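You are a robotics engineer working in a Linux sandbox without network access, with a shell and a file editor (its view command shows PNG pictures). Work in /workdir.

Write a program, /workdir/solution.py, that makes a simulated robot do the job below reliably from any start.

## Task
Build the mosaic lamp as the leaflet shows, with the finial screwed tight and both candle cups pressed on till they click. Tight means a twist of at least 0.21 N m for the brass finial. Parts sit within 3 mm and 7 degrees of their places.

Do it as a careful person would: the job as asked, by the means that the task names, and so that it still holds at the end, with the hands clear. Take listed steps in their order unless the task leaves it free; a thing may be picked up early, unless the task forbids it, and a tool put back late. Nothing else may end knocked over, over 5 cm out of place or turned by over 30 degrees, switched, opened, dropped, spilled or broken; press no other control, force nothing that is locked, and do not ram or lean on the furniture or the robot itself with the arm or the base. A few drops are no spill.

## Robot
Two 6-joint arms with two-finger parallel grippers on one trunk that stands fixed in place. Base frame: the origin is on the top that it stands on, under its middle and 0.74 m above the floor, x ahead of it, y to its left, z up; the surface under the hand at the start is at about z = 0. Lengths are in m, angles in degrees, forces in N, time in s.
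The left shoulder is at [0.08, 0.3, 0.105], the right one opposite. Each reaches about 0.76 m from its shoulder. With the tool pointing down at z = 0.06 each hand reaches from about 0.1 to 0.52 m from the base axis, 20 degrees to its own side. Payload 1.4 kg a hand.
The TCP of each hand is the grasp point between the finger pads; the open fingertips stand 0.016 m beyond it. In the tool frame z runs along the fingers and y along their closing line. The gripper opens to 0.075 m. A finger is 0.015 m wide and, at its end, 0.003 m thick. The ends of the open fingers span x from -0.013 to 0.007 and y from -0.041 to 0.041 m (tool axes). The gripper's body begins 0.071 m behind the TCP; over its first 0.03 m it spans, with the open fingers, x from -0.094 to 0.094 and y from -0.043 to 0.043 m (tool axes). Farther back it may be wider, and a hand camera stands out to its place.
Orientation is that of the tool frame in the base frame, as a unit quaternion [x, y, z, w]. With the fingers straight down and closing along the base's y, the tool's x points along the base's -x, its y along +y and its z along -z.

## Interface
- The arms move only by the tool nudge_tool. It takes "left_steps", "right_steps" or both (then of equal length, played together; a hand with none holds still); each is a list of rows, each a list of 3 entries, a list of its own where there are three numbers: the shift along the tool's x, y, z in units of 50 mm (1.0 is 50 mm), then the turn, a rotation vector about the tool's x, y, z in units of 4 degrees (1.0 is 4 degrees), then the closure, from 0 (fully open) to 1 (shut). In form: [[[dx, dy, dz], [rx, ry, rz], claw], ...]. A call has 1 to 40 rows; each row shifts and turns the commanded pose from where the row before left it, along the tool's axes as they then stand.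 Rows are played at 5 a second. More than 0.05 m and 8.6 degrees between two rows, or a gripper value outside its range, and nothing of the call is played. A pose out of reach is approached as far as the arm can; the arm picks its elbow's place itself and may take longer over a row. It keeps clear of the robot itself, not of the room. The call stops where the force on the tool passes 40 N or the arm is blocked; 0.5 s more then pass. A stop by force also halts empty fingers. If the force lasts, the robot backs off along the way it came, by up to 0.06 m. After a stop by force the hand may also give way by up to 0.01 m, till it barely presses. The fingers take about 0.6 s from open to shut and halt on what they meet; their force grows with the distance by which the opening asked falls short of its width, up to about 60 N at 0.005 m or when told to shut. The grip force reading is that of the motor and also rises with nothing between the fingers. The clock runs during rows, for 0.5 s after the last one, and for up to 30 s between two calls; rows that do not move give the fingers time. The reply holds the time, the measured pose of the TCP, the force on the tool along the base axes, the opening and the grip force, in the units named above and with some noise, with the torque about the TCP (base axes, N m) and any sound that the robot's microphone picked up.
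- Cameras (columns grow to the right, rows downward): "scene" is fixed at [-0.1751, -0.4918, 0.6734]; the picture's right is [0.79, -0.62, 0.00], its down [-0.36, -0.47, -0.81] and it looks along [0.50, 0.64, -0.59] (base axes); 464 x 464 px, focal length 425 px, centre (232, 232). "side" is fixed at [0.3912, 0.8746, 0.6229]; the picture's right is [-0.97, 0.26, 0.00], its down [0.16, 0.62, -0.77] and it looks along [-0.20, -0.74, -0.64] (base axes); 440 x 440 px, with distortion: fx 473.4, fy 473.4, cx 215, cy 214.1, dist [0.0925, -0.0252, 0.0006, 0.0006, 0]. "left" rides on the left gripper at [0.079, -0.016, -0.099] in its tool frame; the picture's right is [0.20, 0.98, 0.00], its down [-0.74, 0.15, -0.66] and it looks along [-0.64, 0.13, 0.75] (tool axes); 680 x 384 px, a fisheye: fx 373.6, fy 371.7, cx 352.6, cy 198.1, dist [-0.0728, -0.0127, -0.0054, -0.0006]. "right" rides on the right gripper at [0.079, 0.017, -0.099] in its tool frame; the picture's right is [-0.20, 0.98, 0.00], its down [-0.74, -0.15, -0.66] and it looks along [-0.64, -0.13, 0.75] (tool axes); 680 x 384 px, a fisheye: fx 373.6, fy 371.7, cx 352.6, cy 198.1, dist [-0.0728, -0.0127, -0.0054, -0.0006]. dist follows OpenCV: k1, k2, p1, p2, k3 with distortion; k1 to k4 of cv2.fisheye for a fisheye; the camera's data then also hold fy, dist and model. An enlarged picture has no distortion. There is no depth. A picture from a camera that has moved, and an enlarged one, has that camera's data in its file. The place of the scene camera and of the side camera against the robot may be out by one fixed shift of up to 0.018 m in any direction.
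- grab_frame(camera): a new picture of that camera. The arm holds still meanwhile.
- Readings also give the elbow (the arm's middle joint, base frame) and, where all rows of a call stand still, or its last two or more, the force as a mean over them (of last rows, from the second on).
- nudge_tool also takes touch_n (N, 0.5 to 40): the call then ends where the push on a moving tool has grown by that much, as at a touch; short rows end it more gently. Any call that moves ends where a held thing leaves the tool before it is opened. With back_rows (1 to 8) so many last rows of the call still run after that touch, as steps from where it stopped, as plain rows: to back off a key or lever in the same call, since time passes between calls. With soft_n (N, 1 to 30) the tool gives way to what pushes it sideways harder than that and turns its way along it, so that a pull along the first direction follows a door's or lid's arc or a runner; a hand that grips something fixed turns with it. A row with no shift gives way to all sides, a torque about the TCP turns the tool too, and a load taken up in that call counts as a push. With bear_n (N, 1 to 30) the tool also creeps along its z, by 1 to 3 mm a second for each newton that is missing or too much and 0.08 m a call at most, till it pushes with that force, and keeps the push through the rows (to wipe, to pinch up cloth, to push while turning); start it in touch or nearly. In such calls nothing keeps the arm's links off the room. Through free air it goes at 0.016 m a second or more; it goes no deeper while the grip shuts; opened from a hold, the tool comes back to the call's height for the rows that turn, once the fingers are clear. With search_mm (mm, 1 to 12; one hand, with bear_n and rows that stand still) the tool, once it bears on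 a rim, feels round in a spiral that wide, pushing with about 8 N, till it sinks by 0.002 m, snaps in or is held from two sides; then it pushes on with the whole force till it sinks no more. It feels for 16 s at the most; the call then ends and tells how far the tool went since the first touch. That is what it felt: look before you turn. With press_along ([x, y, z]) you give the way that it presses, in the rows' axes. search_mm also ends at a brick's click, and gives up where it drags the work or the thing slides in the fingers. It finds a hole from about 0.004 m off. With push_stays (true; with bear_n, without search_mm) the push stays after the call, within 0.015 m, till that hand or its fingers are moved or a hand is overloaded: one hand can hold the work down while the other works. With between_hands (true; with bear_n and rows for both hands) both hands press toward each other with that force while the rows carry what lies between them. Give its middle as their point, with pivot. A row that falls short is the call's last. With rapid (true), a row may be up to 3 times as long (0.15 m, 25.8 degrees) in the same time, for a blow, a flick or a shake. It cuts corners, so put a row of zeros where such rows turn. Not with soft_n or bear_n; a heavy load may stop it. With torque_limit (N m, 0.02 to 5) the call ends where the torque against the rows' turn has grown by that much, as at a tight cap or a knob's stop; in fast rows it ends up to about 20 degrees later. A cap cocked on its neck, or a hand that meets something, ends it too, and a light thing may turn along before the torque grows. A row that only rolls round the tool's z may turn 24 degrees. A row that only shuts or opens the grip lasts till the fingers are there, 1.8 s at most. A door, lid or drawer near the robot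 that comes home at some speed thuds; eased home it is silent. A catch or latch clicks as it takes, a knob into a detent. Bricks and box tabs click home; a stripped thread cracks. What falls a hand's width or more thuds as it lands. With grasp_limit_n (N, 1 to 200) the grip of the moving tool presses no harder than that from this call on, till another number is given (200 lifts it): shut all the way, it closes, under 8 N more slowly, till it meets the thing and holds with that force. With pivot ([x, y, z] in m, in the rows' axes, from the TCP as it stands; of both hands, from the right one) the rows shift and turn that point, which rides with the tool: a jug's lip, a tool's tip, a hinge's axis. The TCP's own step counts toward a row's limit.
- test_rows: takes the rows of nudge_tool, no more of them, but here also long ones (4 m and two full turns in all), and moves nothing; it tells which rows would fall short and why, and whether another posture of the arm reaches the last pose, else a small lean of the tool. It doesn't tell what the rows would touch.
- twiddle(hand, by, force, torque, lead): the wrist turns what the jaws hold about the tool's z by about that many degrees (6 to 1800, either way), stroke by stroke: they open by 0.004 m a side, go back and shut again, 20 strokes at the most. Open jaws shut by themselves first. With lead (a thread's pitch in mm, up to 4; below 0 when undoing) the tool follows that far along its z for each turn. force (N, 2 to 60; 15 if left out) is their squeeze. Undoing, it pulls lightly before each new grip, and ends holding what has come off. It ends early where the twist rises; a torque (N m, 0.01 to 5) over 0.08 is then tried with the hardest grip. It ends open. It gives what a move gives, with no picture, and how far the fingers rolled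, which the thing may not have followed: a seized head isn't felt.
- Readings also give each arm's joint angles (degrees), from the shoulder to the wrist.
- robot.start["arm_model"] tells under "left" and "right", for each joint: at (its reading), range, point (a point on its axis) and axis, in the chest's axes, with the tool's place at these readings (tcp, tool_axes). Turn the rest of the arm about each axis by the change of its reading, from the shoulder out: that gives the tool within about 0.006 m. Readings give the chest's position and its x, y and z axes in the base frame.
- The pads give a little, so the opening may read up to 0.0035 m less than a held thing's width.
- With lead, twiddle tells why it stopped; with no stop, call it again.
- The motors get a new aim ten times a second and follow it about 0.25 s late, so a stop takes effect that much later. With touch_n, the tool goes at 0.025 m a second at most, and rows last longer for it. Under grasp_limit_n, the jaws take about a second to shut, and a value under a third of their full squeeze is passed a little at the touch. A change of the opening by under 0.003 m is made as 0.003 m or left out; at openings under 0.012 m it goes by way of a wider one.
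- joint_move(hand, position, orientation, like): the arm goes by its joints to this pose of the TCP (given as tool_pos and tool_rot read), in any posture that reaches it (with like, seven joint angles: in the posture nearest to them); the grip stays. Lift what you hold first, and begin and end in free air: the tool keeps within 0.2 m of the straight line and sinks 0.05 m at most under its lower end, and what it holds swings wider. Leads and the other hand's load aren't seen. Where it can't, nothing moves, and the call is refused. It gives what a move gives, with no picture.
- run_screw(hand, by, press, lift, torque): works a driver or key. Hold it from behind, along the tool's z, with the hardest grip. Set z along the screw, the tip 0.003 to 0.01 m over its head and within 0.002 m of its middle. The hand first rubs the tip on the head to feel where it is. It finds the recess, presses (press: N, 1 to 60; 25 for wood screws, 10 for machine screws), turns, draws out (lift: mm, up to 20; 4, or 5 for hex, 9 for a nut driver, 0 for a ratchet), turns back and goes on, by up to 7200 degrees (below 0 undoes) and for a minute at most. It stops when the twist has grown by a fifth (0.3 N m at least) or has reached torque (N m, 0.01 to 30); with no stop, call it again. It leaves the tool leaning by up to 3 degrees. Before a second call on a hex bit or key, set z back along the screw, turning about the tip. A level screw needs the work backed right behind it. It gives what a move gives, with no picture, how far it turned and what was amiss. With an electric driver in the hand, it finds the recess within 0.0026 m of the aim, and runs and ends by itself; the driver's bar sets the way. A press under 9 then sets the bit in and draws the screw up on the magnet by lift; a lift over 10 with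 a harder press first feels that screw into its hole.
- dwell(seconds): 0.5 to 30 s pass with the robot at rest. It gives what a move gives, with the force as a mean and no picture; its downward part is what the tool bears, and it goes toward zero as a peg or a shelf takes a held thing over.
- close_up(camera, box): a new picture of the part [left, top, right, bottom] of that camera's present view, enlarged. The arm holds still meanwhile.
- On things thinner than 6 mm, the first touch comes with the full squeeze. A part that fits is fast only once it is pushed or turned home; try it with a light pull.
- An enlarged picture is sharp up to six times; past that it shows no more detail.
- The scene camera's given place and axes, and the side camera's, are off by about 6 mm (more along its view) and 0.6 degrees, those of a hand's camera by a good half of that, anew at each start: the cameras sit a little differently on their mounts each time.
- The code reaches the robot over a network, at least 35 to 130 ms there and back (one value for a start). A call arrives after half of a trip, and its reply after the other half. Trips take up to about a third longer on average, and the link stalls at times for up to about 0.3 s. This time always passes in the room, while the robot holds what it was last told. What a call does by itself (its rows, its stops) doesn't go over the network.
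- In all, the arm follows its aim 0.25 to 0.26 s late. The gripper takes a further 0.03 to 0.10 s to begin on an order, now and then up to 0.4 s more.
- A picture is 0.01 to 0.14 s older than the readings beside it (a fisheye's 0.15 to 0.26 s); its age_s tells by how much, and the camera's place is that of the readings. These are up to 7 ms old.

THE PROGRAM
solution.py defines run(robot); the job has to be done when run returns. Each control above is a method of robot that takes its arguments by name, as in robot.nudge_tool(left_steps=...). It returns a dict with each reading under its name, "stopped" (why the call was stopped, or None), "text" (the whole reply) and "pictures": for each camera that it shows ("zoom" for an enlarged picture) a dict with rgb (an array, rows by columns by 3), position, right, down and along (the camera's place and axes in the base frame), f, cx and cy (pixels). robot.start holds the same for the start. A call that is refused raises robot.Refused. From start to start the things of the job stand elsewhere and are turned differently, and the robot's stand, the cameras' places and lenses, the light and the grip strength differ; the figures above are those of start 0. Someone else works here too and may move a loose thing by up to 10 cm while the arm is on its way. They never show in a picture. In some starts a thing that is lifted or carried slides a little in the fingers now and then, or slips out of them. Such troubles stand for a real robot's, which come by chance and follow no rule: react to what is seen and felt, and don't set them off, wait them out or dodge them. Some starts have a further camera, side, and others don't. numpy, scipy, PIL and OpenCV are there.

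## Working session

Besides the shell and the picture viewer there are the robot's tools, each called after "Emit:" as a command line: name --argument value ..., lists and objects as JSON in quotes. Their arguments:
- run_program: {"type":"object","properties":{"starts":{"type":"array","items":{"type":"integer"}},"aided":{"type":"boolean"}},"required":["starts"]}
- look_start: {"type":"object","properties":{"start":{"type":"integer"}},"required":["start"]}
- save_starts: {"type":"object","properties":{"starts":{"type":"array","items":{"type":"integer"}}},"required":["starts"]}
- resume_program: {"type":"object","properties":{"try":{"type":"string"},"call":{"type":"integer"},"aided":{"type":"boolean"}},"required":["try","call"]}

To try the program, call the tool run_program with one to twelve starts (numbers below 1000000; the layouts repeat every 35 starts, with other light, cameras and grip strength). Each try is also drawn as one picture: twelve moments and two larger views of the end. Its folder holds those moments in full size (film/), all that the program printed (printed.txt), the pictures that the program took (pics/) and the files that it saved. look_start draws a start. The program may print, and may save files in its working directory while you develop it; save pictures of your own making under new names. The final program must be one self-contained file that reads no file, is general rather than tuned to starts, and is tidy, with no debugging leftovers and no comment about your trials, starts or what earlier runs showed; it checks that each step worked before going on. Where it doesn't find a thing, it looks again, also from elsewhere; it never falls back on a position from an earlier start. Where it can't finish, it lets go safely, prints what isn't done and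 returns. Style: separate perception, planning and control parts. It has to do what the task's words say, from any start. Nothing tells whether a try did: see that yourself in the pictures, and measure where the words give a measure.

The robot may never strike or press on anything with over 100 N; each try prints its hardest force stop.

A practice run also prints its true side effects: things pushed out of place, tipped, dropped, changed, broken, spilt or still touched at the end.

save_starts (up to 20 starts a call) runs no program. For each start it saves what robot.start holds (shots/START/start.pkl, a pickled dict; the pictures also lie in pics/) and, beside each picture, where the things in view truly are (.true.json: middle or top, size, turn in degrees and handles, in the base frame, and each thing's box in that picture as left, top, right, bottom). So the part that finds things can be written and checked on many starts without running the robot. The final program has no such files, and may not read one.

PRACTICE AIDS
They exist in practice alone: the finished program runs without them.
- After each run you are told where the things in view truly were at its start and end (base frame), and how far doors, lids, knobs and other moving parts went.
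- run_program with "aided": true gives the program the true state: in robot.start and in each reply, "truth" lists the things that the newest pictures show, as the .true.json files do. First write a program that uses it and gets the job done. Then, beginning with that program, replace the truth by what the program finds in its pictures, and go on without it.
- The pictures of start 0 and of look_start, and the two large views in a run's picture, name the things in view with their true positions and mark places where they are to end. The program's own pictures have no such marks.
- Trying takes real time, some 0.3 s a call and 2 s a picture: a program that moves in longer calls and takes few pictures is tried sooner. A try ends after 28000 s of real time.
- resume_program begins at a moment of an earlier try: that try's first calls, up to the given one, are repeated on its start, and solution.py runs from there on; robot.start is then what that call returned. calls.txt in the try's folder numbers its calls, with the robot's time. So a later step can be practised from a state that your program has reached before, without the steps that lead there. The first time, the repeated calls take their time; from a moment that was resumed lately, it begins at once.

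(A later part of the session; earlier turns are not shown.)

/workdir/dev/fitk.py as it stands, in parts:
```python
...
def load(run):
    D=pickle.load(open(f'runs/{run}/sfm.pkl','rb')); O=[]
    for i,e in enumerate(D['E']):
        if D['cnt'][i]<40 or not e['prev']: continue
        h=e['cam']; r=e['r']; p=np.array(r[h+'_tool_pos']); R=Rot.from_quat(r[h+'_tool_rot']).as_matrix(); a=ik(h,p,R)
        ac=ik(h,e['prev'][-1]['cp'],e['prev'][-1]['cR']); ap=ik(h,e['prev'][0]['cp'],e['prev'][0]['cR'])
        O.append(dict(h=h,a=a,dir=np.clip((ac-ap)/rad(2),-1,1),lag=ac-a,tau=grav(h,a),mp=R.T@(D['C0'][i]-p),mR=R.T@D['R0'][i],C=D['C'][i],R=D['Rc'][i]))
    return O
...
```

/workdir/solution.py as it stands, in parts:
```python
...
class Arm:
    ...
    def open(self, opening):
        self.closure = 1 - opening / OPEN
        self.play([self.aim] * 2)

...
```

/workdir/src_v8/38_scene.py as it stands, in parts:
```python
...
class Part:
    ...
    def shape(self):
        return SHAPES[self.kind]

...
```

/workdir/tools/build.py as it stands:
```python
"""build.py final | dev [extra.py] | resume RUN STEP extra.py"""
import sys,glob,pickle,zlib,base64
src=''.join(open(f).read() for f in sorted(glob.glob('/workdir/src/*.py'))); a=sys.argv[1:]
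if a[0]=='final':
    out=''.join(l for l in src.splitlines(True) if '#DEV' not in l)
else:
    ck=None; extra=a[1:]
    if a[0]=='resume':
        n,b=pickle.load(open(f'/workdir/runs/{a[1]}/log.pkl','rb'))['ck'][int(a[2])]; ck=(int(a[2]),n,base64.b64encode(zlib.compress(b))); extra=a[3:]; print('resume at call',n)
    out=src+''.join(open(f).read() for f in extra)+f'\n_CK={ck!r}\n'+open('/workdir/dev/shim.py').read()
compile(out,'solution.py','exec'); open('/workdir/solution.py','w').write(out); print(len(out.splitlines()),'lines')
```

```bash
cd /workdir && python3 tools/build.py final && md5sum solution.py && awk '/== step 4/{p=1} /== step 5/{p=0} p' runs/032_start6035/say.txt | sed 's/  */ /g' | cut -c1-330 | head -14; python3 - <<'E'
import pickle
class U(pickle.Unpickler):
    def find_class(s,m,n):
        try: return super().find_class(m,n)
        except Exception: return type(n,(),{})
L=U(open('runs/032_start6035/log.pkl','rb')).load()
n=[e[1] for e in L['ev'] if e[0]=='say' and 'stopped on its way' in e[2]][0]
for c in L['calls']:
    if n-3<=c[0]<=n: print(c[0],c[1],c[3].get('stopped'),c[3].get('right_tool_pos'),c[3].get('right_joint angles'),c[3].get('right_contact_force'),c[3].get('left_tool_pos'),c[3].get('left_elbow'), c[3]['text'][:200] if c[1]=='test_rows' else '')
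E
ls runs/031_start6029/pics/*.png | awk -F/ '{print $NF}' | awk -F_ '$1+0>100 && $1+0<175' | tr '\n' ' '
```

```text
2289 lines
0f1b1abaa2792169e36dcdf121cb319b  solution.py
[254 423s] == step 4 red bead real 817
[262 423s] plan red bead right 0 35 0.64 0.76
[263 429s] TROUBLE the right arm was stopped on its way [185, 275, 4, -90, 0]
[264 429s] plan red bead left 0 25 0.73 0.69
[277 454s] shut 0.0284 [ 0.2 -0.8 -0.6 -0.1 -0.2 -0. ]
[283 463s] raw grip [-0.2 -0. 0.4 0.2 -0.2 -0.1] 0.8547 0.3856
[283 463s] grip [-0. -0. 0.2 0.1 -0.1 -0.1] opening 0.0284
[283 463s] base False ['bracket', 'collar'] [-0.1 -0.1 0. ] from foot [ -0. -0.1 123. ]
[287 468s] above [-0.5 -0.1 -0.4 0.1 0.3 -0. ]
[291 475s] lowered [-0.2 0.1 -0. -0.4 -0.4 0. ] [0.9 0.2 1.1]
[296 480s] placed 1 [-0.8 0. -0.3 -0. 0.1 -0. ] [284, -70, 124, 150, 0]
260 test_rows None None None None None None left hand would fall short: row 5, 6, 7 (row 5: the arm would meet the robot's body; short by 0.016 m and 0.0 degrees; no clear posture reaches the last pose from here; it does with the tool turned by
261 test_rows None None None None None None left hand would fall short: row 5, 6, 7 (row 5: the arm would meet the robot's body; short by 0.014 m and 0.0 degrees; no clear posture reaches the last pose from here; it does with the tool turned by
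262 test_rows None None None None None None left hand would fall short: row 4, 5, 6, 7 (row 4: the arm would meet the robot's body; short by 0.005 m and 1.0 degrees; no clear posture reaches the last pose from here; it does with the tool turned
263 nudge_tool None [0.1647, 0.2897, 0.1203] [79.1, 48.4, 0.0, 45.2, 42.9, 87.2, 0.9] [0.0, -0.8, -0.2] [0.1798, 0.4194, 0.2234] [-0.0062, 0.2341, 0.3441] 
101_zoom.png 102_left.png 103_zoom.png 105_zoom.png 106_zoom.png 109_left.png 110_zoom.png 114_left.png 115_zoom.png 118_left.png 119_zoom.png 123_zoom.png 127_zoom.png 139_zoom.png 143_zoom.png 161_zoom.png 166_zoom.png 
```

```bash
cd /workdir && python3 - <<'E'
import glob, cv2, numpy as np
def sheet(fs,out,cols=4):
    tiles=[]
    for f in fs:
        im=cv2.imread(f); h,w=im.shape[:2]; k=min(380/w,260/h)
        im=cv2.resize(im,(int(w*k),int(h*k)))
        t=np.zeros((260,380,3),np.uint8); t[:im.shape[0],:im.shape[1]]=im
        cv2.putText(t,f.split('/')[-1],(4,16),0,0.55,(0,255,255),2); tiles.append(t)
    while len(tiles)%cols: tiles.append(np.zeros_like(tiles[0]))
    cv2.imwrite(out,np.vstack([np.hstack(tiles[i:i+cols]) for i in range(0,len(tiles),cols)]))
sheet([f'runs/031_start6029/pics/{n}.png' for n in '101_zoom 102_left 114_left 118_left 123_zoom 127_zoom 139_zoom 143_zoom'.split()],'dev/b6029.png')
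E
```

```text
(no output)
```

View /workdir/dev/b6029.png

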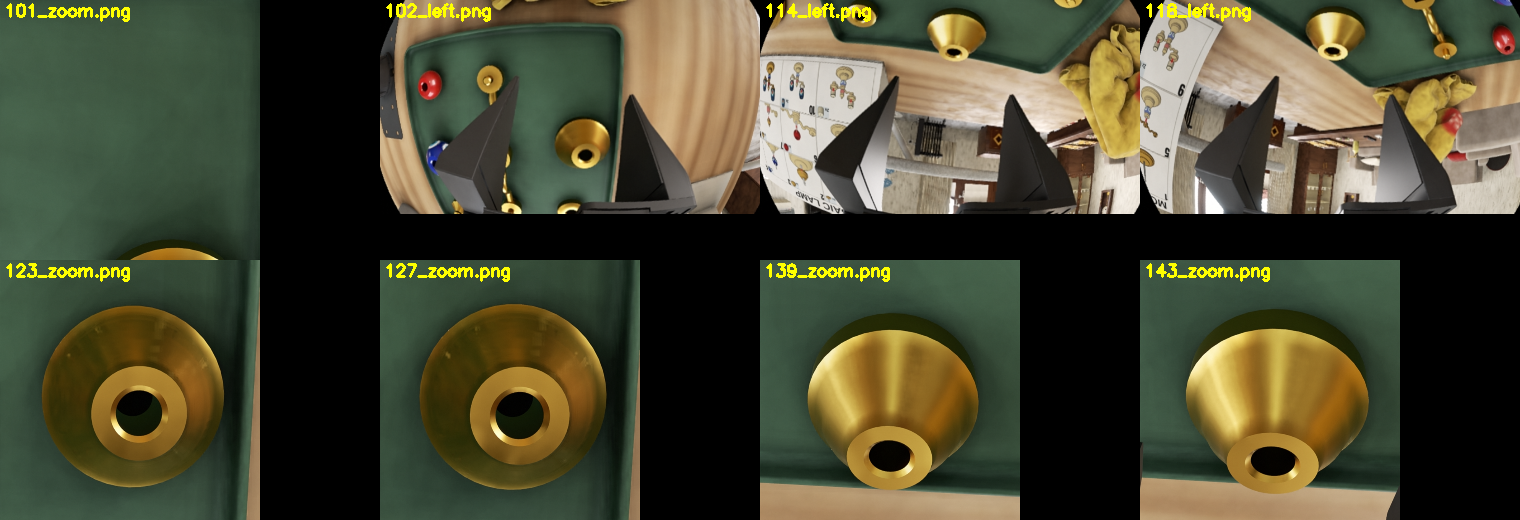

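Emit:
run_program --starts '[7000,7002,7016,7018,7019,7020,7022,7024,7025,7028,7031,7032]'

```text
start 7000: the program ran to its end; ended at 1045 s after 526 calls; force stops 0; side effects: none; picture: runs/033_start7000/film.png
truly, at the start (base frame, m): brass bell middle [0.381, 0.508, 0.02], turned -87.0 degrees; blue eye bead middle [0.235, 0.42, 0.021], turned -87.0 degrees; brass collar middle [0.389, 0.348, 0.01], turned -87.0 degrees; two-armed bracket middle [0.321, 0.413, 0.016], turned -91.0 degrees; red bead middle [0.231, 0.505, 0.016], turned -87.0 degrees; votive candle middle [0.308, -0.03, 0.02], turned -90.0 degrees; mosaic shade middle [0.39, -0.03, 0.039], turned -90.0 degrees; votive candle middle [0.312, -0.099, 0.02], turned 174.0 degrees; mosaic shade middle [0.39, -0.14, 0.039], turned -90.0 degrees; brass finial middle [0.24, 0.34, 0.024], turned 93.0 degrees; candle cup middle [0.228, -0.03, 0.018], turned 90.0 degrees; candle cup middle [0.228, -0.14, 0.018], turned 90.0 degrees; orange napkin middle [0.369, -0.317, 0.018], its own corners [[0.377, -0.298, 0.001], [0.471, -0.343, 0.001], [0.281, -0.307, 0.04], [0.233, -0.303, 0.001]], 22% lying open; lamp foot middle [0.335, 0.18, 0.08], turned -90.0 degrees; green stem tray middle [0.31, 0.429, 0.007], turned -87.0 degrees; lamp leaflet middle [0.575, 0.172, 0.133], turned -94.0 degrees
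truly, at the end (base frame, m): brass bell middle [0.335, 0.18, 0.046], turned 94.0 degrees; blue eye bead middle [0.336, 0.18, 0.079], turned 94.0 degrees; brass collar middle [0.335, 0.179, 0.102], turned -117.0 degrees; two-armed bracket middle [0.335, 0.18, 0.12], turned 90.0 degrees; red bead middle [0.335, 0.179, 0.136], turned 161.0 degrees; votive candle middle [0.335, 0.261, 0.153], turned -89.0 degrees; mosaic shade middle [0.335, 0.1, 0.175], turned -113.0 degrees; votive candle middle [0.335, 0.1, 0.153], turned -155.0 degrees; mosaic shade middle [0.335, 0.26, 0.175], turned -45.0 degrees; brass finial middle [0.335, 0.18, 0.167], turned -12.0 degrees; candle cup middle [0.335, 0.26, 0.133], turned 94.0 degrees; candle cup middle [0.334, 0.1, 0.133], turned 88.0 degrees; green stem tray middle [0.31, 0.429, 0.007], turned -87.0 degrees; orange napkin middle [0.369, -0.317, 0.018], its own corners [[0.377, -0.298, 0.001], [0.471, -0.343, 0.001], [0.281, -0.307, 0.04], [0.233, -0.303, 0.001]], 22% lying open; lamp foot middle [0.335, 0.18, 0.08], turned -90.0 degrees; yellow t-shirt middle [0.385, 0.684, 0.035], its own corners (two of the hem, then the upper outer ends) [[0.406, 0.594, 0.014], [0.419, 0.679, 0.002], [0.457, 0.754, 0.001], [0.295, 0.645, 0.004]], the middle of its top edge [0.344, 0.77, 0.004], 22% lying open
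The lamp is built.

start 7002: the program ran to its end; ended at 1107 s after 574 calls; force stops 0; side effects: none; picture: runs/033_start7002/film.png
truly, at the start (base frame, m): brass bell middle [0.385, 0.52, 0.02], turned -90.0 degrees; blue eye bead middle [0.235, 0.44, 0.021], turned -90.0 degrees; brass collar middle [0.385, 0.36, 0.01], turned -90.0 degrees; two-armed bracket middle [0.31, 0.445, 0.016], turned -90.0 degrees; red bead middle [0.235, 0.525, 0.016], turned -90.0 degrees; votive candle middle [0.292, -0.032, 0.02], turned -87.0 degrees; mosaic shade middle [0.374, -0.029, 0.039], turned -87.0 degrees; votive candle middle [0.305, -0.102, 0.02], turned -107.0 degrees; mosaic shade middle [0.379, -0.138, 0.039], turned -87.0 degrees; brass finial middle [0.235, 0.36, 0.024], turned 90.0 degrees; candle cup middle [0.212, -0.036, 0.018], turned 93.0 degrees; candle cup middle [0.217, -0.146, 0.018], turned 93.0 degrees; orange napkin middle [0.369, -0.317, 0.018], its own corners [[0.377, -0.298, 0.001], [0.471, -0.343, 0.001], [0.281, -0.307, 0.04], [0.233, -0.303, 0.001]], 22% lying open; lamp foot middle [0.335, 0.18, 0.08], turned -90.0 degrees; lamp leaflet middle [0.555, 0.158, 0.133], turned -89.0 degrees; green stem tray middle [0.31, 0.445, 0.007], turned -90.0 degrees
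truly, at the end (base frame, m): brass bell middle [0.335, 0.179, 0.046], turned 91.0 degrees; blue eye bead middle [0.335, 0.179, 0.079], turned 84.0 degrees; brass collar middle [0.336, 0.179, 0.102], turned -121.0 degrees; two-armed bracket middle [0.335, 0.18, 0.12], turned 90.0 degrees; red bead middle [0.335, 0.179, 0.136], turned 171.0 degrees; votive candle middle [0.336, 0.1, 0.153], turned -106.0 degrees; mosaic shade middle [0.336, 0.1, 0.175], turned -115.0 degrees; votive candle middle [0.335, 0.26, 0.153], turned -75.0 degrees; mosaic shade middle [0.336, 0.26, 0.175], turned -46.0 degrees; brass finial middle [0.335, 0.18, 0.167], turned -23.0 degrees; candle cup middle [0.335, 0.26, 0.133], turned 75.0 degrees; candle cup middle [0.335, 0.1, 0.133], turned 90.0 degrees; green stem tray middle [0.31, 0.445, 0.007], turned -90.0 degrees; orange napkin middle [0.369, -0.317, 0.018], its own corners [[0.377, -0.298, 0.001], [0.471, -0.343, 0.001], [0.281, -0.307, 0.04], [0.233, -0.303, 0.001]], 22% lying open; lamp foot middle [0.335, 0.18, 0.08], turned -90.0 degrees; yellow t-shirt middle [0.385, 0.684, 0.035], its own corners (two of the hem, then the upper outer ends) [[0.406, 0.594, 0.014], [0.419, 0.679, 0.002], [0.457, 0.754, 0.001], [0.295, 0.645, 0.004]], the middle of its top edge [0.344, 0.77, 0.004], 22% lying open
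Attempt 1 at the shade failed: the part slipped out of the fingers.
The lamp is built.

start 7016: the program ran to its end; ended at 998 s after 580 calls; force stops 0; side effects: none; picture: runs/033_start7016/film.png
truly, at the start (base frame, m): brass bell middle [0.335, 0.27, 0.02], turned -90.0 degrees; blue eye bead middle [0.185, 0.19, 0.021], turned -90.0 degrees; brass collar middle [0.335, 0.11, 0.01], turned -90.0 degrees; two-armed bracket middle [0.26, 0.195, 0.016], turned -90.0 degrees; red bead middle [0.185, 0.275, 0.016], turned -90.0 degrees; votive candle middle [0.268, -0.277, 0.02], turned 168.0 degrees; mosaic shade middle [0.346, -0.238, 0.039], turned -93.0 degrees; votive candle middle [0.257, -0.343, 0.02], turned -93.0 degrees; mosaic shade middle [0.339, -0.347, 0.039], turned -93.0 degrees; brass finial middle [0.185, 0.11, 0.024], turned 90.0 degrees; candle cup middle [0.184, -0.228, 0.018], turned 87.0 degrees; candle cup middle [0.178, -0.338, 0.018], turned 87.0 degrees; yellow t-shirt middle [0.335, 0.434, 0.035], its own corners (two of the hem, then the upper outer ends) [[0.356, 0.344, 0.014], [0.369, 0.429, 0.002], [0.407, 0.504, 0.001], [0.245, 0.395, 0.004]], the middle of its top edge [0.294, 0.52, 0.004], 22% lying open; green shade tray middle [0.263, -0.288, 0.007], turned -93.0 degrees; green stem tray middle [0.26, 0.195, 0.007], turned -90.0 degrees; lamp leaflet middle [0.519, -0.056, 0.133], turned -87.0 degrees
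truly, at the end (base frame, m): brass bell middle [0.284, -0.07, 0.046], turned 171.0 degrees; blue eye bead middle [0.285, -0.069, 0.079], turned 121.0 degrees; brass collar middle [0.286, -0.07, 0.102], turned -99.0 degrees; two-armed bracket middle [0.285, -0.07, 0.12], turned -89.0 degrees; red bead middle [0.286, -0.07, 0.136], turned -179.0 degrees; votive candle middle [0.283, 0.01, 0.153], turned -171.0 degrees; mosaic shade middle [0.284, 0.01, 0.175], turned -142.0 degrees; votive candle middle [0.285, -0.15, 0.153], turned -92.0 degrees; mosaic shade middle [0.286, -0.149, 0.175], turned -72.0 degrees; brass finial middle [0.285, -0.07, 0.167], turned 48.0 degrees; candle cup middle [0.286, -0.15, 0.133], turned 169.0 degrees; candle cup middle [0.284, 0.01, 0.133], turned -121.0 degrees; yellow t-shirt middle [0.335, 0.434, 0.035], its own corners (two of the hem, then the upper outer ends) [[0.356, 0.344, 0.014], [0.369, 0.429, 0.002], [0.407, 0.504, 0.001], [0.245, 0.395, 0.004]], the middle of its top edge [0.294, 0.52, 0.004], 22% lying open; green shade tray middle [0.263, -0.288, 0.007], turned -93.0 degrees; orange napkin middle [0.319, -0.567, 0.018], its own corners [[0.327, -0.548, 0.001], [0.421, -0.593, 0.001], [0.231, -0.557, 0.04], [0.183, -0.553, 0.001]], 22% lying open; green stem tray middle [0.26, 0.195, 0.007], turned -90.0 degrees
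The lamp is built.

start 7018: the program ran to its end; ended at 989 s after 574 calls; force stops 0; side effects: none; picture: runs/033_start7018/film.png
truly, at the start (base frame, m): brass bell middle [0.335, 0.27, 0.02], turned -90.0 degrees; blue eye bead middle [0.185, 0.19, 0.021], turned -90.0 degrees; brass collar middle [0.335, 0.11, 0.01], turned -90.0 degrees; two-armed bracket middle [0.26, 0.195, 0.016], turned -90.0 degrees; red bead middle [0.185, 0.275, 0.016], turned -90.0 degrees; votive candle middle [0.252, -0.278, 0.02], turned -91.0 degrees; mosaic shade middle [0.334, -0.28, 0.039], turned -91.0 degrees; votive candle middle [0.23, -0.375, 0.02], turned -91.0 degrees; mosaic shade middle [0.332, -0.39, 0.039], turned -91.0 degrees; brass finial middle [0.185, 0.11, 0.024], turned 90.0 degrees; candle cup middle [0.172, -0.277, 0.018], turned 89.0 degrees; candle cup middle [0.17, -0.387, 0.018], turned 89.0 degrees; yellow t-shirt middle [0.335, 0.434, 0.035], its own corners (two of the hem, then the upper outer ends) [[0.356, 0.344, 0.014], [0.369, 0.429, 0.002], [0.407, 0.504, 0.001], [0.245, 0.395, 0.004]], the middle of its top edge [0.294, 0.52, 0.004], 22% lying open; green shade tray middle [0.253, -0.333, 0.007], turned -91.0 degrees; green stem tray middle [0.26, 0.195, 0.007], turned -90.0 degrees; lamp leaflet middle [0.515, -0.093, 0.133], turned -89.0 degrees
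truly, at the end (base frame, m): brass bell middle [0.284, -0.07, 0.046], turned -169.0 degrees; blue eye bead middle [0.285, -0.071, 0.079], turned -59.0 degrees; brass collar middle [0.285, -0.071, 0.102], turned -121.0 degrees; two-armed bracket middle [0.285, -0.07, 0.12], turned -91.0 degrees; red bead middle [0.284, -0.07, 0.136], turned 49.0 degrees; votive candle middle [0.283, -0.149, 0.153], turned -40.0 degrees; mosaic shade middle [0.285, 0.01, 0.175], turned -61.0 degrees; votive candle middle [0.286, 0.011, 0.153], turned -41.0 degrees; mosaic shade middle [0.283, -0.149, 0.175], turned 0.0 degrees; brass finial middle [0.285, -0.07, 0.167], turned 45.0 degrees; candle cup middle [0.283, -0.15, 0.133], turned -81.0 degrees; candle cup middle [0.286, 0.01, 0.133], turned 138.0 degrees; yellow t-shirt middle [0.335, 0.434, 0.035], its own corners (two of the hem, then the upper outer ends) [[0.356, 0.344, 0.014], [0.369, 0.429, 0.002], [0.407, 0.504, 0.001], [0.245, 0.395, 0.004]], the middle of its top edge [0.294, 0.52, 0.004], 22% lying open; green shade tray middle [0.253, -0.333, 0.007], turned -91.0 degrees; orange napkin middle [0.319, -0.567, 0.018], its own corners [[0.327, -0.548, 0.001], [0.421, -0.593, 0.001], [0.231, -0.557, 0.04], [0.183, -0.553, 0.001]], 22% lying open; green stem tray middle [0.26, 0.195, 0.007], turned -90.0 degrees
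The lamp is built.

start 7019: the program ran to its end; ended at 1304 s after 682 calls; force stops 0; side effects: none; picture: runs/033_start7019/film.png
truly, at the start (base frame, m): brass bell middle [0.385, 0.52, 0.02], turned -90.0 degrees; blue eye bead middle [0.235, 0.44, 0.021], turned -90.0 degrees; brass collar middle [0.385, 0.36, 0.01], turned -90.0 degrees; two-armed bracket middle [0.31, 0.445, 0.016], turned -90.0 degrees; red bead middle [0.235, 0.525, 0.016], turned -90.0 degrees; votive candle middle [0.303, -0.028, 0.02], turned -91.0 degrees; mosaic shade middle [0.385, -0.03, 0.039], turned -91.0 degrees; votive candle middle [0.297, -0.096, 0.02], turned -37.0 degrees; mosaic shade middle [0.383, -0.14, 0.039], turned -91.0 degrees; brass finial middle [0.235, 0.36, 0.024], turned 90.0 degrees; candle cup middle [0.223, -0.027, 0.018], turned 89.0 degrees; candle cup middle [0.221, -0.137, 0.018], turned 89.0 degrees; orange napkin middle [0.369, -0.317, 0.018], its own corners [[0.377, -0.298, 0.001], [0.471, -0.343, 0.001], [0.281, -0.307, 0.04], [0.233, -0.303, 0.001]], 22% lying open; lamp foot middle [0.335, 0.18, 0.08], turned -90.0 degrees; green stem tray middle [0.31, 0.445, 0.007], turned -90.0 degrees; lamp leaflet middle [0.551, 0.126, 0.133], turned -90.0 degrees
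truly, at the end (base frame, m): brass bell middle [0.335, 0.179, 0.046], turned 100.0 degrees; blue eye bead middle [0.335, 0.179, 0.079], turned -160.0 degrees; brass collar middle [0.334, 0.18, 0.102], turned -120.0 degrees; two-armed bracket middle [0.335, 0.18, 0.12], turned 90.0 degrees; red bead middle [0.335, 0.179, 0.136], turned 170.0 degrees; votive candle middle [0.335, 0.099, 0.153], turned -92.0 degrees; mosaic shade middle [0.335, 0.1, 0.175], turned -111.0 degrees; votive candle middle [0.335, 0.26, 0.153], turned 10.0 degrees; mosaic shade middle [0.335, 0.259, 0.175], turned -47.0 degrees; brass finial middle [0.335, 0.18, 0.167], turned -16.0 degrees; candle cup middle [0.334, 0.26, 0.134], turned 94.0 degrees; candle cup middle [0.335, 0.1, 0.133], turned 97.0 degrees; green stem tray middle [0.31, 0.445, 0.007], turned -90.0 degrees; orange napkin middle [0.369, -0.317, 0.018], its own corners [[0.377, -0.298, 0.001], [0.471, -0.343, 0.001], [0.281, -0.307, 0.04], [0.233, -0.303, 0.001]], 22% lying open; lamp foot middle [0.335, 0.18, 0.08], turned -90.0 degrees; yellow t-shirt middle [0.385, 0.684, 0.035], its own corners (two of the hem, then the upper outer ends) [[0.406, 0.594, 0.014], [0.419, 0.679, 0.002], [0.457, 0.754, 0.001], [0.295, 0.645, 0.004]], the middle of its top edge [0.344, 0.77, 0.004], 22% lying open
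Attempt 1 at the shade failed: the shade does not go down.
Attempt 2 at the shade failed: the shade does not go down.
The lamp is built.

start 7020: the program ran to its end; ended at 1114 s after 622 calls; force stops 0; side effects: none; picture: runs/033_start7020/film.png
truly, at the start (base frame, m): brass bell middle [0.335, 0.27, 0.02], turned -90.0 degrees; blue eye bead middle [0.185, 0.19, 0.021], turned -90.0 degrees; brass collar middle [0.335, 0.11, 0.01], turned -90.0 degrees; two-armed bracket middle [0.26, 0.195, 0.016], turned -90.0 degrees; red bead middle [0.185, 0.275, 0.016], turned -90.0 degrees; votive candle middle [0.254, -0.277, 0.02], turned -88.0 degrees; mosaic shade middle [0.336, -0.273, 0.039], turned -88.0 degrees; votive candle middle [0.265, -0.342, 0.02], turned 81.0 degrees; mosaic shade middle [0.34, -0.383, 0.039], turned -88.0 degrees; brass finial middle [0.185, 0.11, 0.024], turned 90.0 degrees; candle cup middle [0.174, -0.28, 0.018], turned 92.0 degrees; candle cup middle [0.178, -0.39, 0.018], turned 92.0 degrees; yellow t-shirt middle [0.335, 0.434, 0.035], its own corners (two of the hem, then the upper outer ends) [[0.356, 0.344, 0.014], [0.369, 0.429, 0.002], [0.407, 0.504, 0.001], [0.245, 0.395, 0.004]], the middle of its top edge [0.294, 0.52, 0.004], 22% lying open; green shade tray middle [0.258, -0.331, 0.007], turned -88.0 degrees; green stem tray middle [0.26, 0.195, 0.007], turned -90.0 degrees; lamp leaflet middle [0.514, -0.09, 0.133], turned -90.0 degrees
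truly, at the end (base frame, m): brass bell middle [0.285, -0.071, 0.046], turned -162.0 degrees; blue eye bead middle [0.285, -0.07, 0.079], turned 121.0 degrees; brass collar middle [0.286, -0.07, 0.102], turned -69.0 degrees; two-armed bracket middle [0.285, -0.07, 0.12], turned -90.0 degrees; red bead middle [0.286, -0.07, 0.136], turned -120.0 degrees; votive candle middle [0.284, 0.01, 0.153], turned -86.0 degrees; mosaic shade middle [0.283, 0.011, 0.175], turned -57.0 degrees; votive candle middle [0.285, -0.149, 0.153], turned 151.0 degrees; mosaic shade middle [0.284, -0.149, 0.175], turned -6.0 degrees; brass finial middle [0.285, -0.07, 0.167], turned 47.0 degrees; candle cup middle [0.284, 0.01, 0.134], turned -131.0 degrees; candle cup middle [0.285, -0.15, 0.133], turned 143.0 degrees; green shade tray middle [0.258, -0.331, 0.007], turned -88.0 degrees; yellow t-shirt middle [0.335, 0.434, 0.035], its own corners (two of the hem, then the upper outer ends) [[0.356, 0.344, 0.014], [0.369, 0.429, 0.002], [0.407, 0.504, 0.001], [0.245, 0.395, 0.004]], the middle of its top edge [0.294, 0.52, 0.004], 22% lying open; orange napkin middle [0.319, -0.567, 0.018], its own corners [[0.327, -0.548, 0.001], [0.421, -0.593, 0.001], [0.231, -0.557, 0.04], [0.183, -0.553, 0.001]], 22% lying open; green stem tray middle [0.26, 0.195, 0.007], turned -90.0 degrees
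Attempt 1 at the candle failed: the part slipped out of the fingers.
The lamp is built.

start 7022: the program ran to its end; ended at 1091 s after 630 calls; force stops 0; side effects: none; picture: runs/033_start7022/film.png
truly, at the start (base frame, m): brass bell middle [0.335, 0.27, 0.02], turned -90.0 degrees; blue eye bead middle [0.185, 0.19, 0.021], turned -90.0 degrees; brass collar middle [0.335, 0.11, 0.01], turned -90.0 degrees; two-armed bracket middle [0.26, 0.195, 0.016], turned -90.0 degrees; red bead middle [0.185, 0.275, 0.016], turned -90.0 degrees; votive candle middle [0.264, -0.31, 0.02], turned 40.0 degrees; mosaic shade middle [0.349, -0.263, 0.039], turned -89.0 degrees; votive candle middle [0.288, -0.372, 0.02], turned -175.0 degrees; mosaic shade middle [0.35, -0.373, 0.039], turned -89.0 degrees; brass finial middle [0.185, 0.11, 0.024], turned 90.0 degrees; candle cup middle [0.187, -0.265, 0.018], turned 91.0 degrees; candle cup middle [0.188, -0.375, 0.018], turned 91.0 degrees; yellow t-shirt middle [0.335, 0.434, 0.035], its own corners (two of the hem, then the upper outer ends) [[0.356, 0.344, 0.014], [0.369, 0.429, 0.002], [0.407, 0.504, 0.001], [0.245, 0.395, 0.004]], the middle of its top edge [0.294, 0.52, 0.004], 22% lying open; green shade tray middle [0.269, -0.319, 0.007], turned -89.0 degrees; green stem tray middle [0.26, 0.195, 0.007], turned -90.0 degrees; lamp leaflet middle [0.529, -0.055, 0.133], turned -94.0 degrees
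truly, at the end (base frame, m): brass bell middle [0.284, -0.07, 0.046], turned 170.0 degrees; blue eye bead middle [0.284, -0.07, 0.079], turned 14.0 degrees; brass collar middle [0.286, -0.07, 0.102], turned -73.0 degrees; two-armed bracket middle [0.285, -0.07, 0.12], turned -90.0 degrees; red bead middle [0.285, -0.071, 0.136], turned 49.0 degrees; votive candle middle [0.284, -0.15, 0.153], turned 121.0 degrees; mosaic shade middle [0.284, 0.01, 0.175], turned -68.0 degrees; votive candle middle [0.284, 0.01, 0.153], turned -105.0 degrees; mosaic shade middle [0.285, -0.149, 0.175], turned 11.0 degrees; brass finial middle [0.285, -0.07, 0.167], turned 40.0 degrees; candle cup middle [0.285, -0.15, 0.133], turned 165.0 degrees; candle cup middle [0.285, 0.01, 0.133], turned -124.0 degrees; yellow t-shirt middle [0.335, 0.434, 0.035], its own corners (two of the hem, then the upper outer ends) [[0.356, 0.344, 0.014], [0.369, 0.429, 0.002], [0.407, 0.504, 0.001], [0.245, 0.395, 0.004]], the middle of its top edge [0.294, 0.52, 0.004], 22% lying open; green shade tray middle [0.269, -0.319, 0.007], turned -89.0 degrees; orange napkin middle [0.319, -0.567, 0.018], its own corners [[0.327, -0.548, 0.001], [0.421, -0.593, 0.001], [0.231, -0.557, 0.04], [0.183, -0.553, 0.001]], 22% lying open; green stem tray middle [0.26, 0.195, 0.007], turned -90.0 degrees
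Attempt 1 at the cup failed: the part slipped out of the fingers.
Attempt 1 at the shade failed: the shade is not where it was.
The lamp is built.

start 7024: the program ran to its end; ended at 1518 s after 803 calls; force stops 0; side effects: none; picture: runs/033_start7024/film.png
truly, at the start (base frame, m): brass bell middle [0.335, 0.27, 0.02], turned -90.0 degrees; blue eye bead middle [0.185, 0.19, 0.021], turned -90.0 degrees; brass collar middle [0.335, 0.11, 0.01], turned -90.0 degrees; two-armed bracket middle [0.26, 0.195, 0.016], turned -90.0 degrees; red bead middle [0.185, 0.275, 0.016], turned -90.0 degrees; votive candle middle [0.235, -0.297, 0.02], turned -49.0 degrees; mosaic shade middle [0.328, -0.264, 0.039], turned -91.0 degrees; votive candle middle [0.243, -0.372, 0.02], turned -91.0 degrees; mosaic shade middle [0.325, -0.374, 0.039], turned -91.0 degrees; brass finial middle [0.185, 0.11, 0.024], turned 90.0 degrees; candle cup middle [0.166, -0.26, 0.018], turned 89.0 degrees; candle cup middle [0.163, -0.37, 0.018], turned 89.0 degrees; yellow t-shirt middle [0.335, 0.434, 0.035], its own corners (two of the hem, then the upper outer ends) [[0.356, 0.344, 0.014], [0.369, 0.429, 0.002], [0.407, 0.504, 0.001], [0.245, 0.395, 0.004]], the middle of its top edge [0.294, 0.52, 0.004], 22% lying open; green shade tray middle [0.246, -0.317, 0.007], turned -91.0 degrees; green stem tray middle [0.26, 0.195, 0.007], turned -90.0 degrees; lamp leaflet middle [0.52, -0.105, 0.133], turned -92.0 degrees
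truly, at the end (base frame, m): brass bell middle [0.284, -0.07, 0.046], turned -169.0 degrees; blue eye bead middle [0.284, -0.069, 0.079], turned -45.0 degrees; brass collar middle [0.285, -0.071, 0.102], turned -127.0 degrees; two-armed bracket middle [0.285, -0.07, 0.12], turned -90.0 degrees; red bead middle [0.285, -0.071, 0.136], turned 50.0 degrees; votive candle middle [0.286, -0.15, 0.153], turned 34.0 degrees; mosaic shade middle [0.284, 0.011, 0.175], turned -57.0 degrees; votive candle middle [0.284, 0.01, 0.153], turned -40.0 degrees; mosaic shade middle [0.285, -0.15, 0.175], turned -9.0 degrees; brass finial middle [0.285, -0.07, 0.167], turned 51.0 degrees; candle cup middle [0.285, -0.15, 0.133], turned -29.0 degrees; candle cup middle [0.284, 0.01, 0.133], turned 163.0 degrees; yellow t-shirt middle [0.335, 0.434, 0.035], its own corners (two of the hem, then the upper outer ends) [[0.356, 0.344, 0.014], [0.369, 0.429, 0.002], [0.407, 0.504, 0.001], [0.245, 0.395, 0.004]], the middle of its top edge [0.294, 0.52, 0.004], 22% lying open; green shade tray middle [0.246, -0.317, 0.007], turned -91.0 degrees; orange napkin middle [0.319, -0.567, 0.018], its own corners [[0.327, -0.548, 0.001], [0.421, -0.593, 0.001], [0.231, -0.557, 0.04], [0.183, -0.553, 0.001]], 22% lying open; green stem tray middle [0.26, 0.195, 0.007], turned -90.0 degrees
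Attempt 1 at the blue bead failed: the part slipped out of the fingers.
Attempt 2 at the blue bead failed: the right arm was stopped on its way.
Attempt 1 at the cup failed: the part slipped out of the fingers.
Attempt 1 at the candle failed: the part slipped out of the fingers.
The lamp is built.

start 7025: the program ran to its end; ended at 1104 s after 583 calls; force stops 0; side effects: none; picture: runs/033_start7025/film.png
truly, at the start (base frame, m): brass bell middle [0.385, 0.52, 0.02], turned -90.0 degrees; blue eye bead middle [0.235, 0.44, 0.021], turned -90.0 degrees; brass collar middle [0.385, 0.36, 0.01], turned -90.0 degrees; two-armed bracket middle [0.31, 0.445, 0.016], turned -90.0 degrees; red bead middle [0.235, 0.525, 0.016], turned -90.0 degrees; votive candle middle [0.309, -0.031, 0.02], turned -90.0 degrees; mosaic shade middle [0.391, -0.031, 0.039], turned -90.0 degrees; votive candle middle [0.298, -0.13, 0.02], turned 145.0 degrees; mosaic shade middle [0.391, -0.141, 0.039], turned -90.0 degrees; brass finial middle [0.235, 0.36, 0.024], turned 90.0 degrees; candle cup middle [0.229, -0.031, 0.018], turned 90.0 degrees; candle cup middle [0.229, -0.141, 0.018], turned 90.0 degrees; orange napkin middle [0.369, -0.317, 0.018], its own corners [[0.377, -0.298, 0.001], [0.471, -0.343, 0.001], [0.281, -0.307, 0.04], [0.233, -0.303, 0.001]], 22% lying open; lamp foot middle [0.335, 0.18, 0.08], turned -90.0 degrees; green stem tray middle [0.31, 0.445, 0.007], turned -90.0 degrees; lamp leaflet middle [0.553, 0.151, 0.133], turned -88.0 degrees
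truly, at the end (base frame, m): brass bell middle [0.336, 0.18, 0.046], turned 88.0 degrees; blue eye bead middle [0.336, 0.179, 0.079], turned 90.0 degrees; brass collar middle [0.336, 0.18, 0.102], turned -120.0 degrees; two-armed bracket middle [0.335, 0.18, 0.12], turned 90.0 degrees; red bead middle [0.335, 0.179, 0.136], turned 116.0 degrees; votive candle middle [0.335, 0.26, 0.153], turned -88.0 degrees; mosaic shade middle [0.336, 0.1, 0.175], turned -111.0 degrees; votive candle middle [0.335, 0.101, 0.153], turned 157.0 degrees; mosaic shade middle [0.334, 0.26, 0.175], turned -48.0 degrees; brass finial middle [0.335, 0.18, 0.167], turned -25.0 degrees; candle cup middle [0.335, 0.26, 0.133], turned 94.0 degrees; candle cup middle [0.335, 0.1, 0.133], turned 161.0 degrees; green stem tray middle [0.31, 0.445, 0.007], turned -90.0 degrees; orange napkin middle [0.369, -0.317, 0.018], its own corners [[0.377, -0.298, 0.001], [0.471, -0.343, 0.001], [0.281, -0.307, 0.04], [0.233, -0.303, 0.001]], 22% lying open; lamp foot middle [0.335, 0.18, 0.08], turned -90.0 degrees; yellow t-shirt middle [0.385, 0.684, 0.035], its own corners (two of the hem, then the upper outer ends) [[0.406, 0.594, 0.014], [0.419, 0.679, 0.002], [0.457, 0.754, 0.001], [0.295, 0.645, 0.004]], the middle of its top edge [0.344, 0.77, 0.004], 22% lying open
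Attempt 1 at the red bead failed: the part slipped out of the fingers.
The lamp is built.

start 7028: the program ran to its end; ended at 1030 s after 584 calls; force stops 0; side effects: none; picture: runs/033_start7028/film.png
truly, at the start (base frame, m): brass bell middle [0.335, 0.27, 0.02], turned -90.0 degrees; blue eye bead middle [0.185, 0.19, 0.021], turned -90.0 degrees; brass collar middle [0.335, 0.11, 0.01], turned -90.0 degrees; two-armed bracket middle [0.26, 0.195, 0.016], turned -90.0 degrees; red bead middle [0.185, 0.275, 0.016], turned -90.0 degrees; votive candle middle [0.246, -0.283, 0.02], turned -90.0 degrees; mosaic shade middle [0.328, -0.283, 0.039], turned -90.0 degrees; votive candle middle [0.253, -0.339, 0.02], turned -10.0 degrees; mosaic shade middle [0.328, -0.393, 0.039], turned -90.0 degrees; brass finial middle [0.185, 0.11, 0.024], turned 90.0 degrees; candle cup middle [0.166, -0.282, 0.018], turned 90.0 degrees; candle cup middle [0.166, -0.392, 0.018], turned 90.0 degrees; yellow t-shirt middle [0.335, 0.434, 0.035], its own corners (two of the hem, then the upper outer ends) [[0.356, 0.344, 0.014], [0.369, 0.429, 0.002], [0.407, 0.504, 0.001], [0.245, 0.395, 0.004]], the middle of its top edge [0.294, 0.52, 0.004], 22% lying open; green shade tray middle [0.248, -0.338, 0.007], turned -90.0 degrees; green stem tray middle [0.26, 0.195, 0.007], turned -90.0 degrees; lamp leaflet middle [0.521, -0.076, 0.133], turned -93.0 degrees
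truly, at the end (base frame, m): brass bell middle [0.284, -0.07, 0.046], turned -169.0 degrees; blue eye bead middle [0.286, -0.069, 0.079], turned -129.0 degrees; brass collar middle [0.286, -0.07, 0.102], turned -100.0 degrees; two-armed bracket middle [0.285, -0.07, 0.12], turned -90.0 degrees; red bead middle [0.286, -0.07, 0.136], turned -120.0 degrees; votive candle middle [0.284, 0.011, 0.153], turned 21.0 degrees; mosaic shade middle [0.284, 0.01, 0.175], turned -59.0 degrees; votive candle middle [0.284, -0.15, 0.153], turned 71.0 degrees; mosaic shade middle [0.285, -0.15, 0.175], turned -9.0 degrees; brass finial middle [0.285, -0.07, 0.167], turned 47.0 degrees; candle cup middle [0.285, -0.15, 0.133], turned -80.0 degrees; candle cup middle [0.284, 0.01, 0.133], turned 137.0 degrees; green shade tray middle [0.248, -0.338, 0.007], turned -90.0 degrees; yellow t-shirt middle [0.335, 0.434, 0.035], its own corners (two of the hem, then the upper outer ends) [[0.356, 0.344, 0.014], [0.369, 0.429, 0.002], [0.407, 0.504, 0.001], [0.245, 0.395, 0.004]], the middle of its top edge [0.294, 0.52, 0.004], 22% lying open; orange napkin middle [0.319, -0.567, 0.018], its own corners [[0.327, -0.548, 0.001], [0.421, -0.593, 0.001], [0.231, -0.557, 0.04], [0.183, -0.553, 0.001]], 22% lying open; green stem tray middle [0.26, 0.195, 0.007], turned -90.0 degrees
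The lamp is built.

start 7031: the program ran to its end; ended at 1002 s after 576 calls; force stops 0; side effects: none; picture: runs/033_start7031/film.png
truly, at the start (base frame, m): brass bell middle [0.335, 0.27, 0.02], turned -90.0 degrees; blue eye bead middle [0.185, 0.19, 0.021], turned -90.0 degrees; brass collar middle [0.335, 0.11, 0.01], turned -90.0 degrees; two-armed bracket middle [0.26, 0.195, 0.016], turned -90.0 degrees; red bead middle [0.185, 0.275, 0.016], turned -90.0 degrees; votive candle middle [0.258, -0.28, 0.02], turned -90.0 degrees; mosaic shade middle [0.34, -0.28, 0.039], turned -90.0 degrees; votive candle middle [0.263, -0.356, 0.02], turned 83.0 degrees; mosaic shade middle [0.34, -0.39, 0.039], turned -90.0 degrees; brass finial middle [0.185, 0.11, 0.024], turned 90.0 degrees; candle cup middle [0.178, -0.28, 0.018], turned 90.0 degrees; candle cup middle [0.178, -0.39, 0.018], turned 90.0 degrees; yellow t-shirt middle [0.335, 0.434, 0.035], its own corners (two of the hem, then the upper outer ends) [[0.356, 0.344, 0.014], [0.369, 0.429, 0.002], [0.407, 0.504, 0.001], [0.245, 0.395, 0.004]], the middle of its top edge [0.294, 0.52, 0.004], 22% lying open; green shade tray middle [0.26, -0.335, 0.007], turned -90.0 degrees; green stem tray middle [0.26, 0.195, 0.007], turned -90.0 degrees; lamp foot middle [0.285, -0.07, 0.08], turned -90.0 degrees
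truly, at the end (base frame, m): brass bell middle [0.284, -0.07, 0.046], turned -169.0 degrees; blue eye bead middle [0.286, -0.07, 0.079], turned -130.0 degrees; brass collar middle [0.286, -0.07, 0.102], turned -80.0 degrees; two-armed bracket middle [0.285, -0.07, 0.12], turned -90.0 degrees; red bead middle [0.286, -0.07, 0.136], turned -120.0 degrees; votive candle middle [0.285, 0.01, 0.153], turned 11.0 degrees; mosaic shade middle [0.284, 0.01, 0.175], turned -69.0 degrees; votive candle middle [0.285, -0.15, 0.153], turned 153.0 degrees; mosaic shade middle [0.285, -0.149, 0.175], turned 0.0 degrees; brass finial middle [0.285, -0.07, 0.167], turned 45.0 degrees; candle cup middle [0.285, -0.15, 0.133], turned -158.0 degrees; candle cup middle [0.285, 0.01, 0.134], turned -114.0 degrees; green shade tray middle [0.26, -0.335, 0.007], turned -90.0 degrees; yellow t-shirt middle [0.335, 0.434, 0.035], its own corners (two of the hem, then the upper outer ends) [[0.356, 0.344, 0.014], [0.369, 0.429, 0.002], [0.407, 0.504, 0.001], [0.245, 0.395, 0.004]], the middle of its top edge [0.294, 0.52, 0.004], 22% lying open; orange napkin middle [0.319, -0.567, 0.018], its own corners [[0.327, -0.548, 0.001], [0.421, -0.593, 0.001], [0.231, -0.557, 0.04], [0.183, -0.553, 0.001]], 22% lying open; green stem tray middle [0.26, 0.195, 0.007], turned -90.0 degrees
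The lamp is built.

start 7032: the program ran to its end; ended at 999 s after 582 calls; force stops 0; side effects: none; picture: runs/033_start7032/film.png
truly, at the start (base frame, m): brass bell middle [0.335, 0.27, 0.02], turned -90.0 degrees; blue eye bead middle [0.185, 0.19, 0.021], turned -90.0 degrees; brass collar middle [0.335, 0.11, 0.01], turned -90.0 degrees; two-armed bracket middle [0.26, 0.195, 0.016], turned -90.0 degrees; red bead middle [0.185, 0.275, 0.016], turned -90.0 degrees; votive candle middle [0.24, -0.312, 0.02], turned 91.0 degrees; mosaic shade middle [0.33, -0.285, 0.039], turned -92.0 degrees; votive candle middle [0.245, -0.393, 0.02], turned -92.0 degrees; mosaic shade middle [0.327, -0.395, 0.039], turned -92.0 degrees; brass finial middle [0.185, 0.11, 0.024], turned 90.0 degrees; candle cup middle [0.168, -0.28, 0.018], turned 88.0 degrees; candle cup middle [0.165, -0.39, 0.018], turned 88.0 degrees; yellow t-shirt middle [0.335, 0.434, 0.035], its own corners (two of the hem, then the upper outer ends) [[0.356, 0.344, 0.014], [0.369, 0.429, 0.002], [0.407, 0.504, 0.001], [0.245, 0.395, 0.004]], the middle of its top edge [0.294, 0.52, 0.004], 22% lying open; green shade tray middle [0.249, -0.338, 0.007], turned -92.0 degrees; green stem tray middle [0.26, 0.195, 0.007], turned -90.0 degrees; lamp foot middle [0.285, -0.07, 0.08], turned -90.0 degrees
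truly, at the end (base frame, m): brass bell middle [0.284, -0.07, 0.046], turned -168.0 degrees; blue eye bead middle [0.285, -0.07, 0.079], turned 11.0 degrees; brass collar middle [0.286, -0.07, 0.102], turned -99.0 degrees; two-armed bracket middle [0.285, -0.07, 0.12], turned -90.0 degrees; red bead middle [0.284, -0.07, 0.136], turned 50.0 degrees; votive candle middle [0.285, -0.15, 0.153], turned 74.0 degrees; mosaic shade middle [0.284, 0.01, 0.175], turned -60.0 degrees; votive candle middle [0.283, 0.01, 0.153], turned -30.0 degrees; mosaic shade middle [0.284, -0.15, 0.175], turned -10.0 degrees; brass finial middle [0.285, -0.07, 0.167], turned 41.0 degrees; candle cup middle [0.285, -0.15, 0.133], turned -49.0 degrees; candle cup middle [0.284, 0.01, 0.133], turned -112.0 degrees; green shade tray middle [0.249, -0.338, 0.007], turned -92.0 degrees; yellow t-shirt middle [0.335, 0.434, 0.035], its own corners (two of the hem, then the upper outer ends) [[0.356, 0.344, 0.014], [0.369, 0.429, 0.002], [0.407, 0.504, 0.001], [0.245, 0.395, 0.004]], the middle of its top edge [0.294, 0.52, 0.004], 22% lying open; orange napkin middle [0.319, -0.567, 0.018], its own corners [[0.327, -0.548, 0.001], [0.421, -0.593, 0.001], [0.231, -0.557, 0.04], [0.183, -0.553, 0.001]], 22% lying open; green stem tray middle [0.26, 0.195, 0.007], turned -90.0 degrees
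The lamp is built.
```

```bash
cd /workdir && md5sum solution.py runs/031_start6021/solution.py runs/033_start7032/solution.py && grep -nE "dev_|#DEV|truth|[^.f ]open\(| open\(['\"]" solution.py; cat runs/031*/printed.txt runs/033*/printed.txt | sed -E 's/Attempt [0-9] at the [a-z ]+ failed: //; s/the [a-z ]+ is not where/X is not where/' | sort | uniq -c
```

```text
0f1b1abaa2792169e36dcdf121cb319b  solution.py
0f1b1abaa2792169e36dcdf121cb319b  runs/031_start6021/solution.py
0f1b1abaa2792169e36dcdf121cb319b  runs/033_start7032/solution.py
     24 The lamp is built.
      5 X is not where it was.
      1 the fingers met something beside the bell.
     15 the part slipped out of the fingers.
      2 the right arm was stopped on its way.
      2 the shade does not go down.
```

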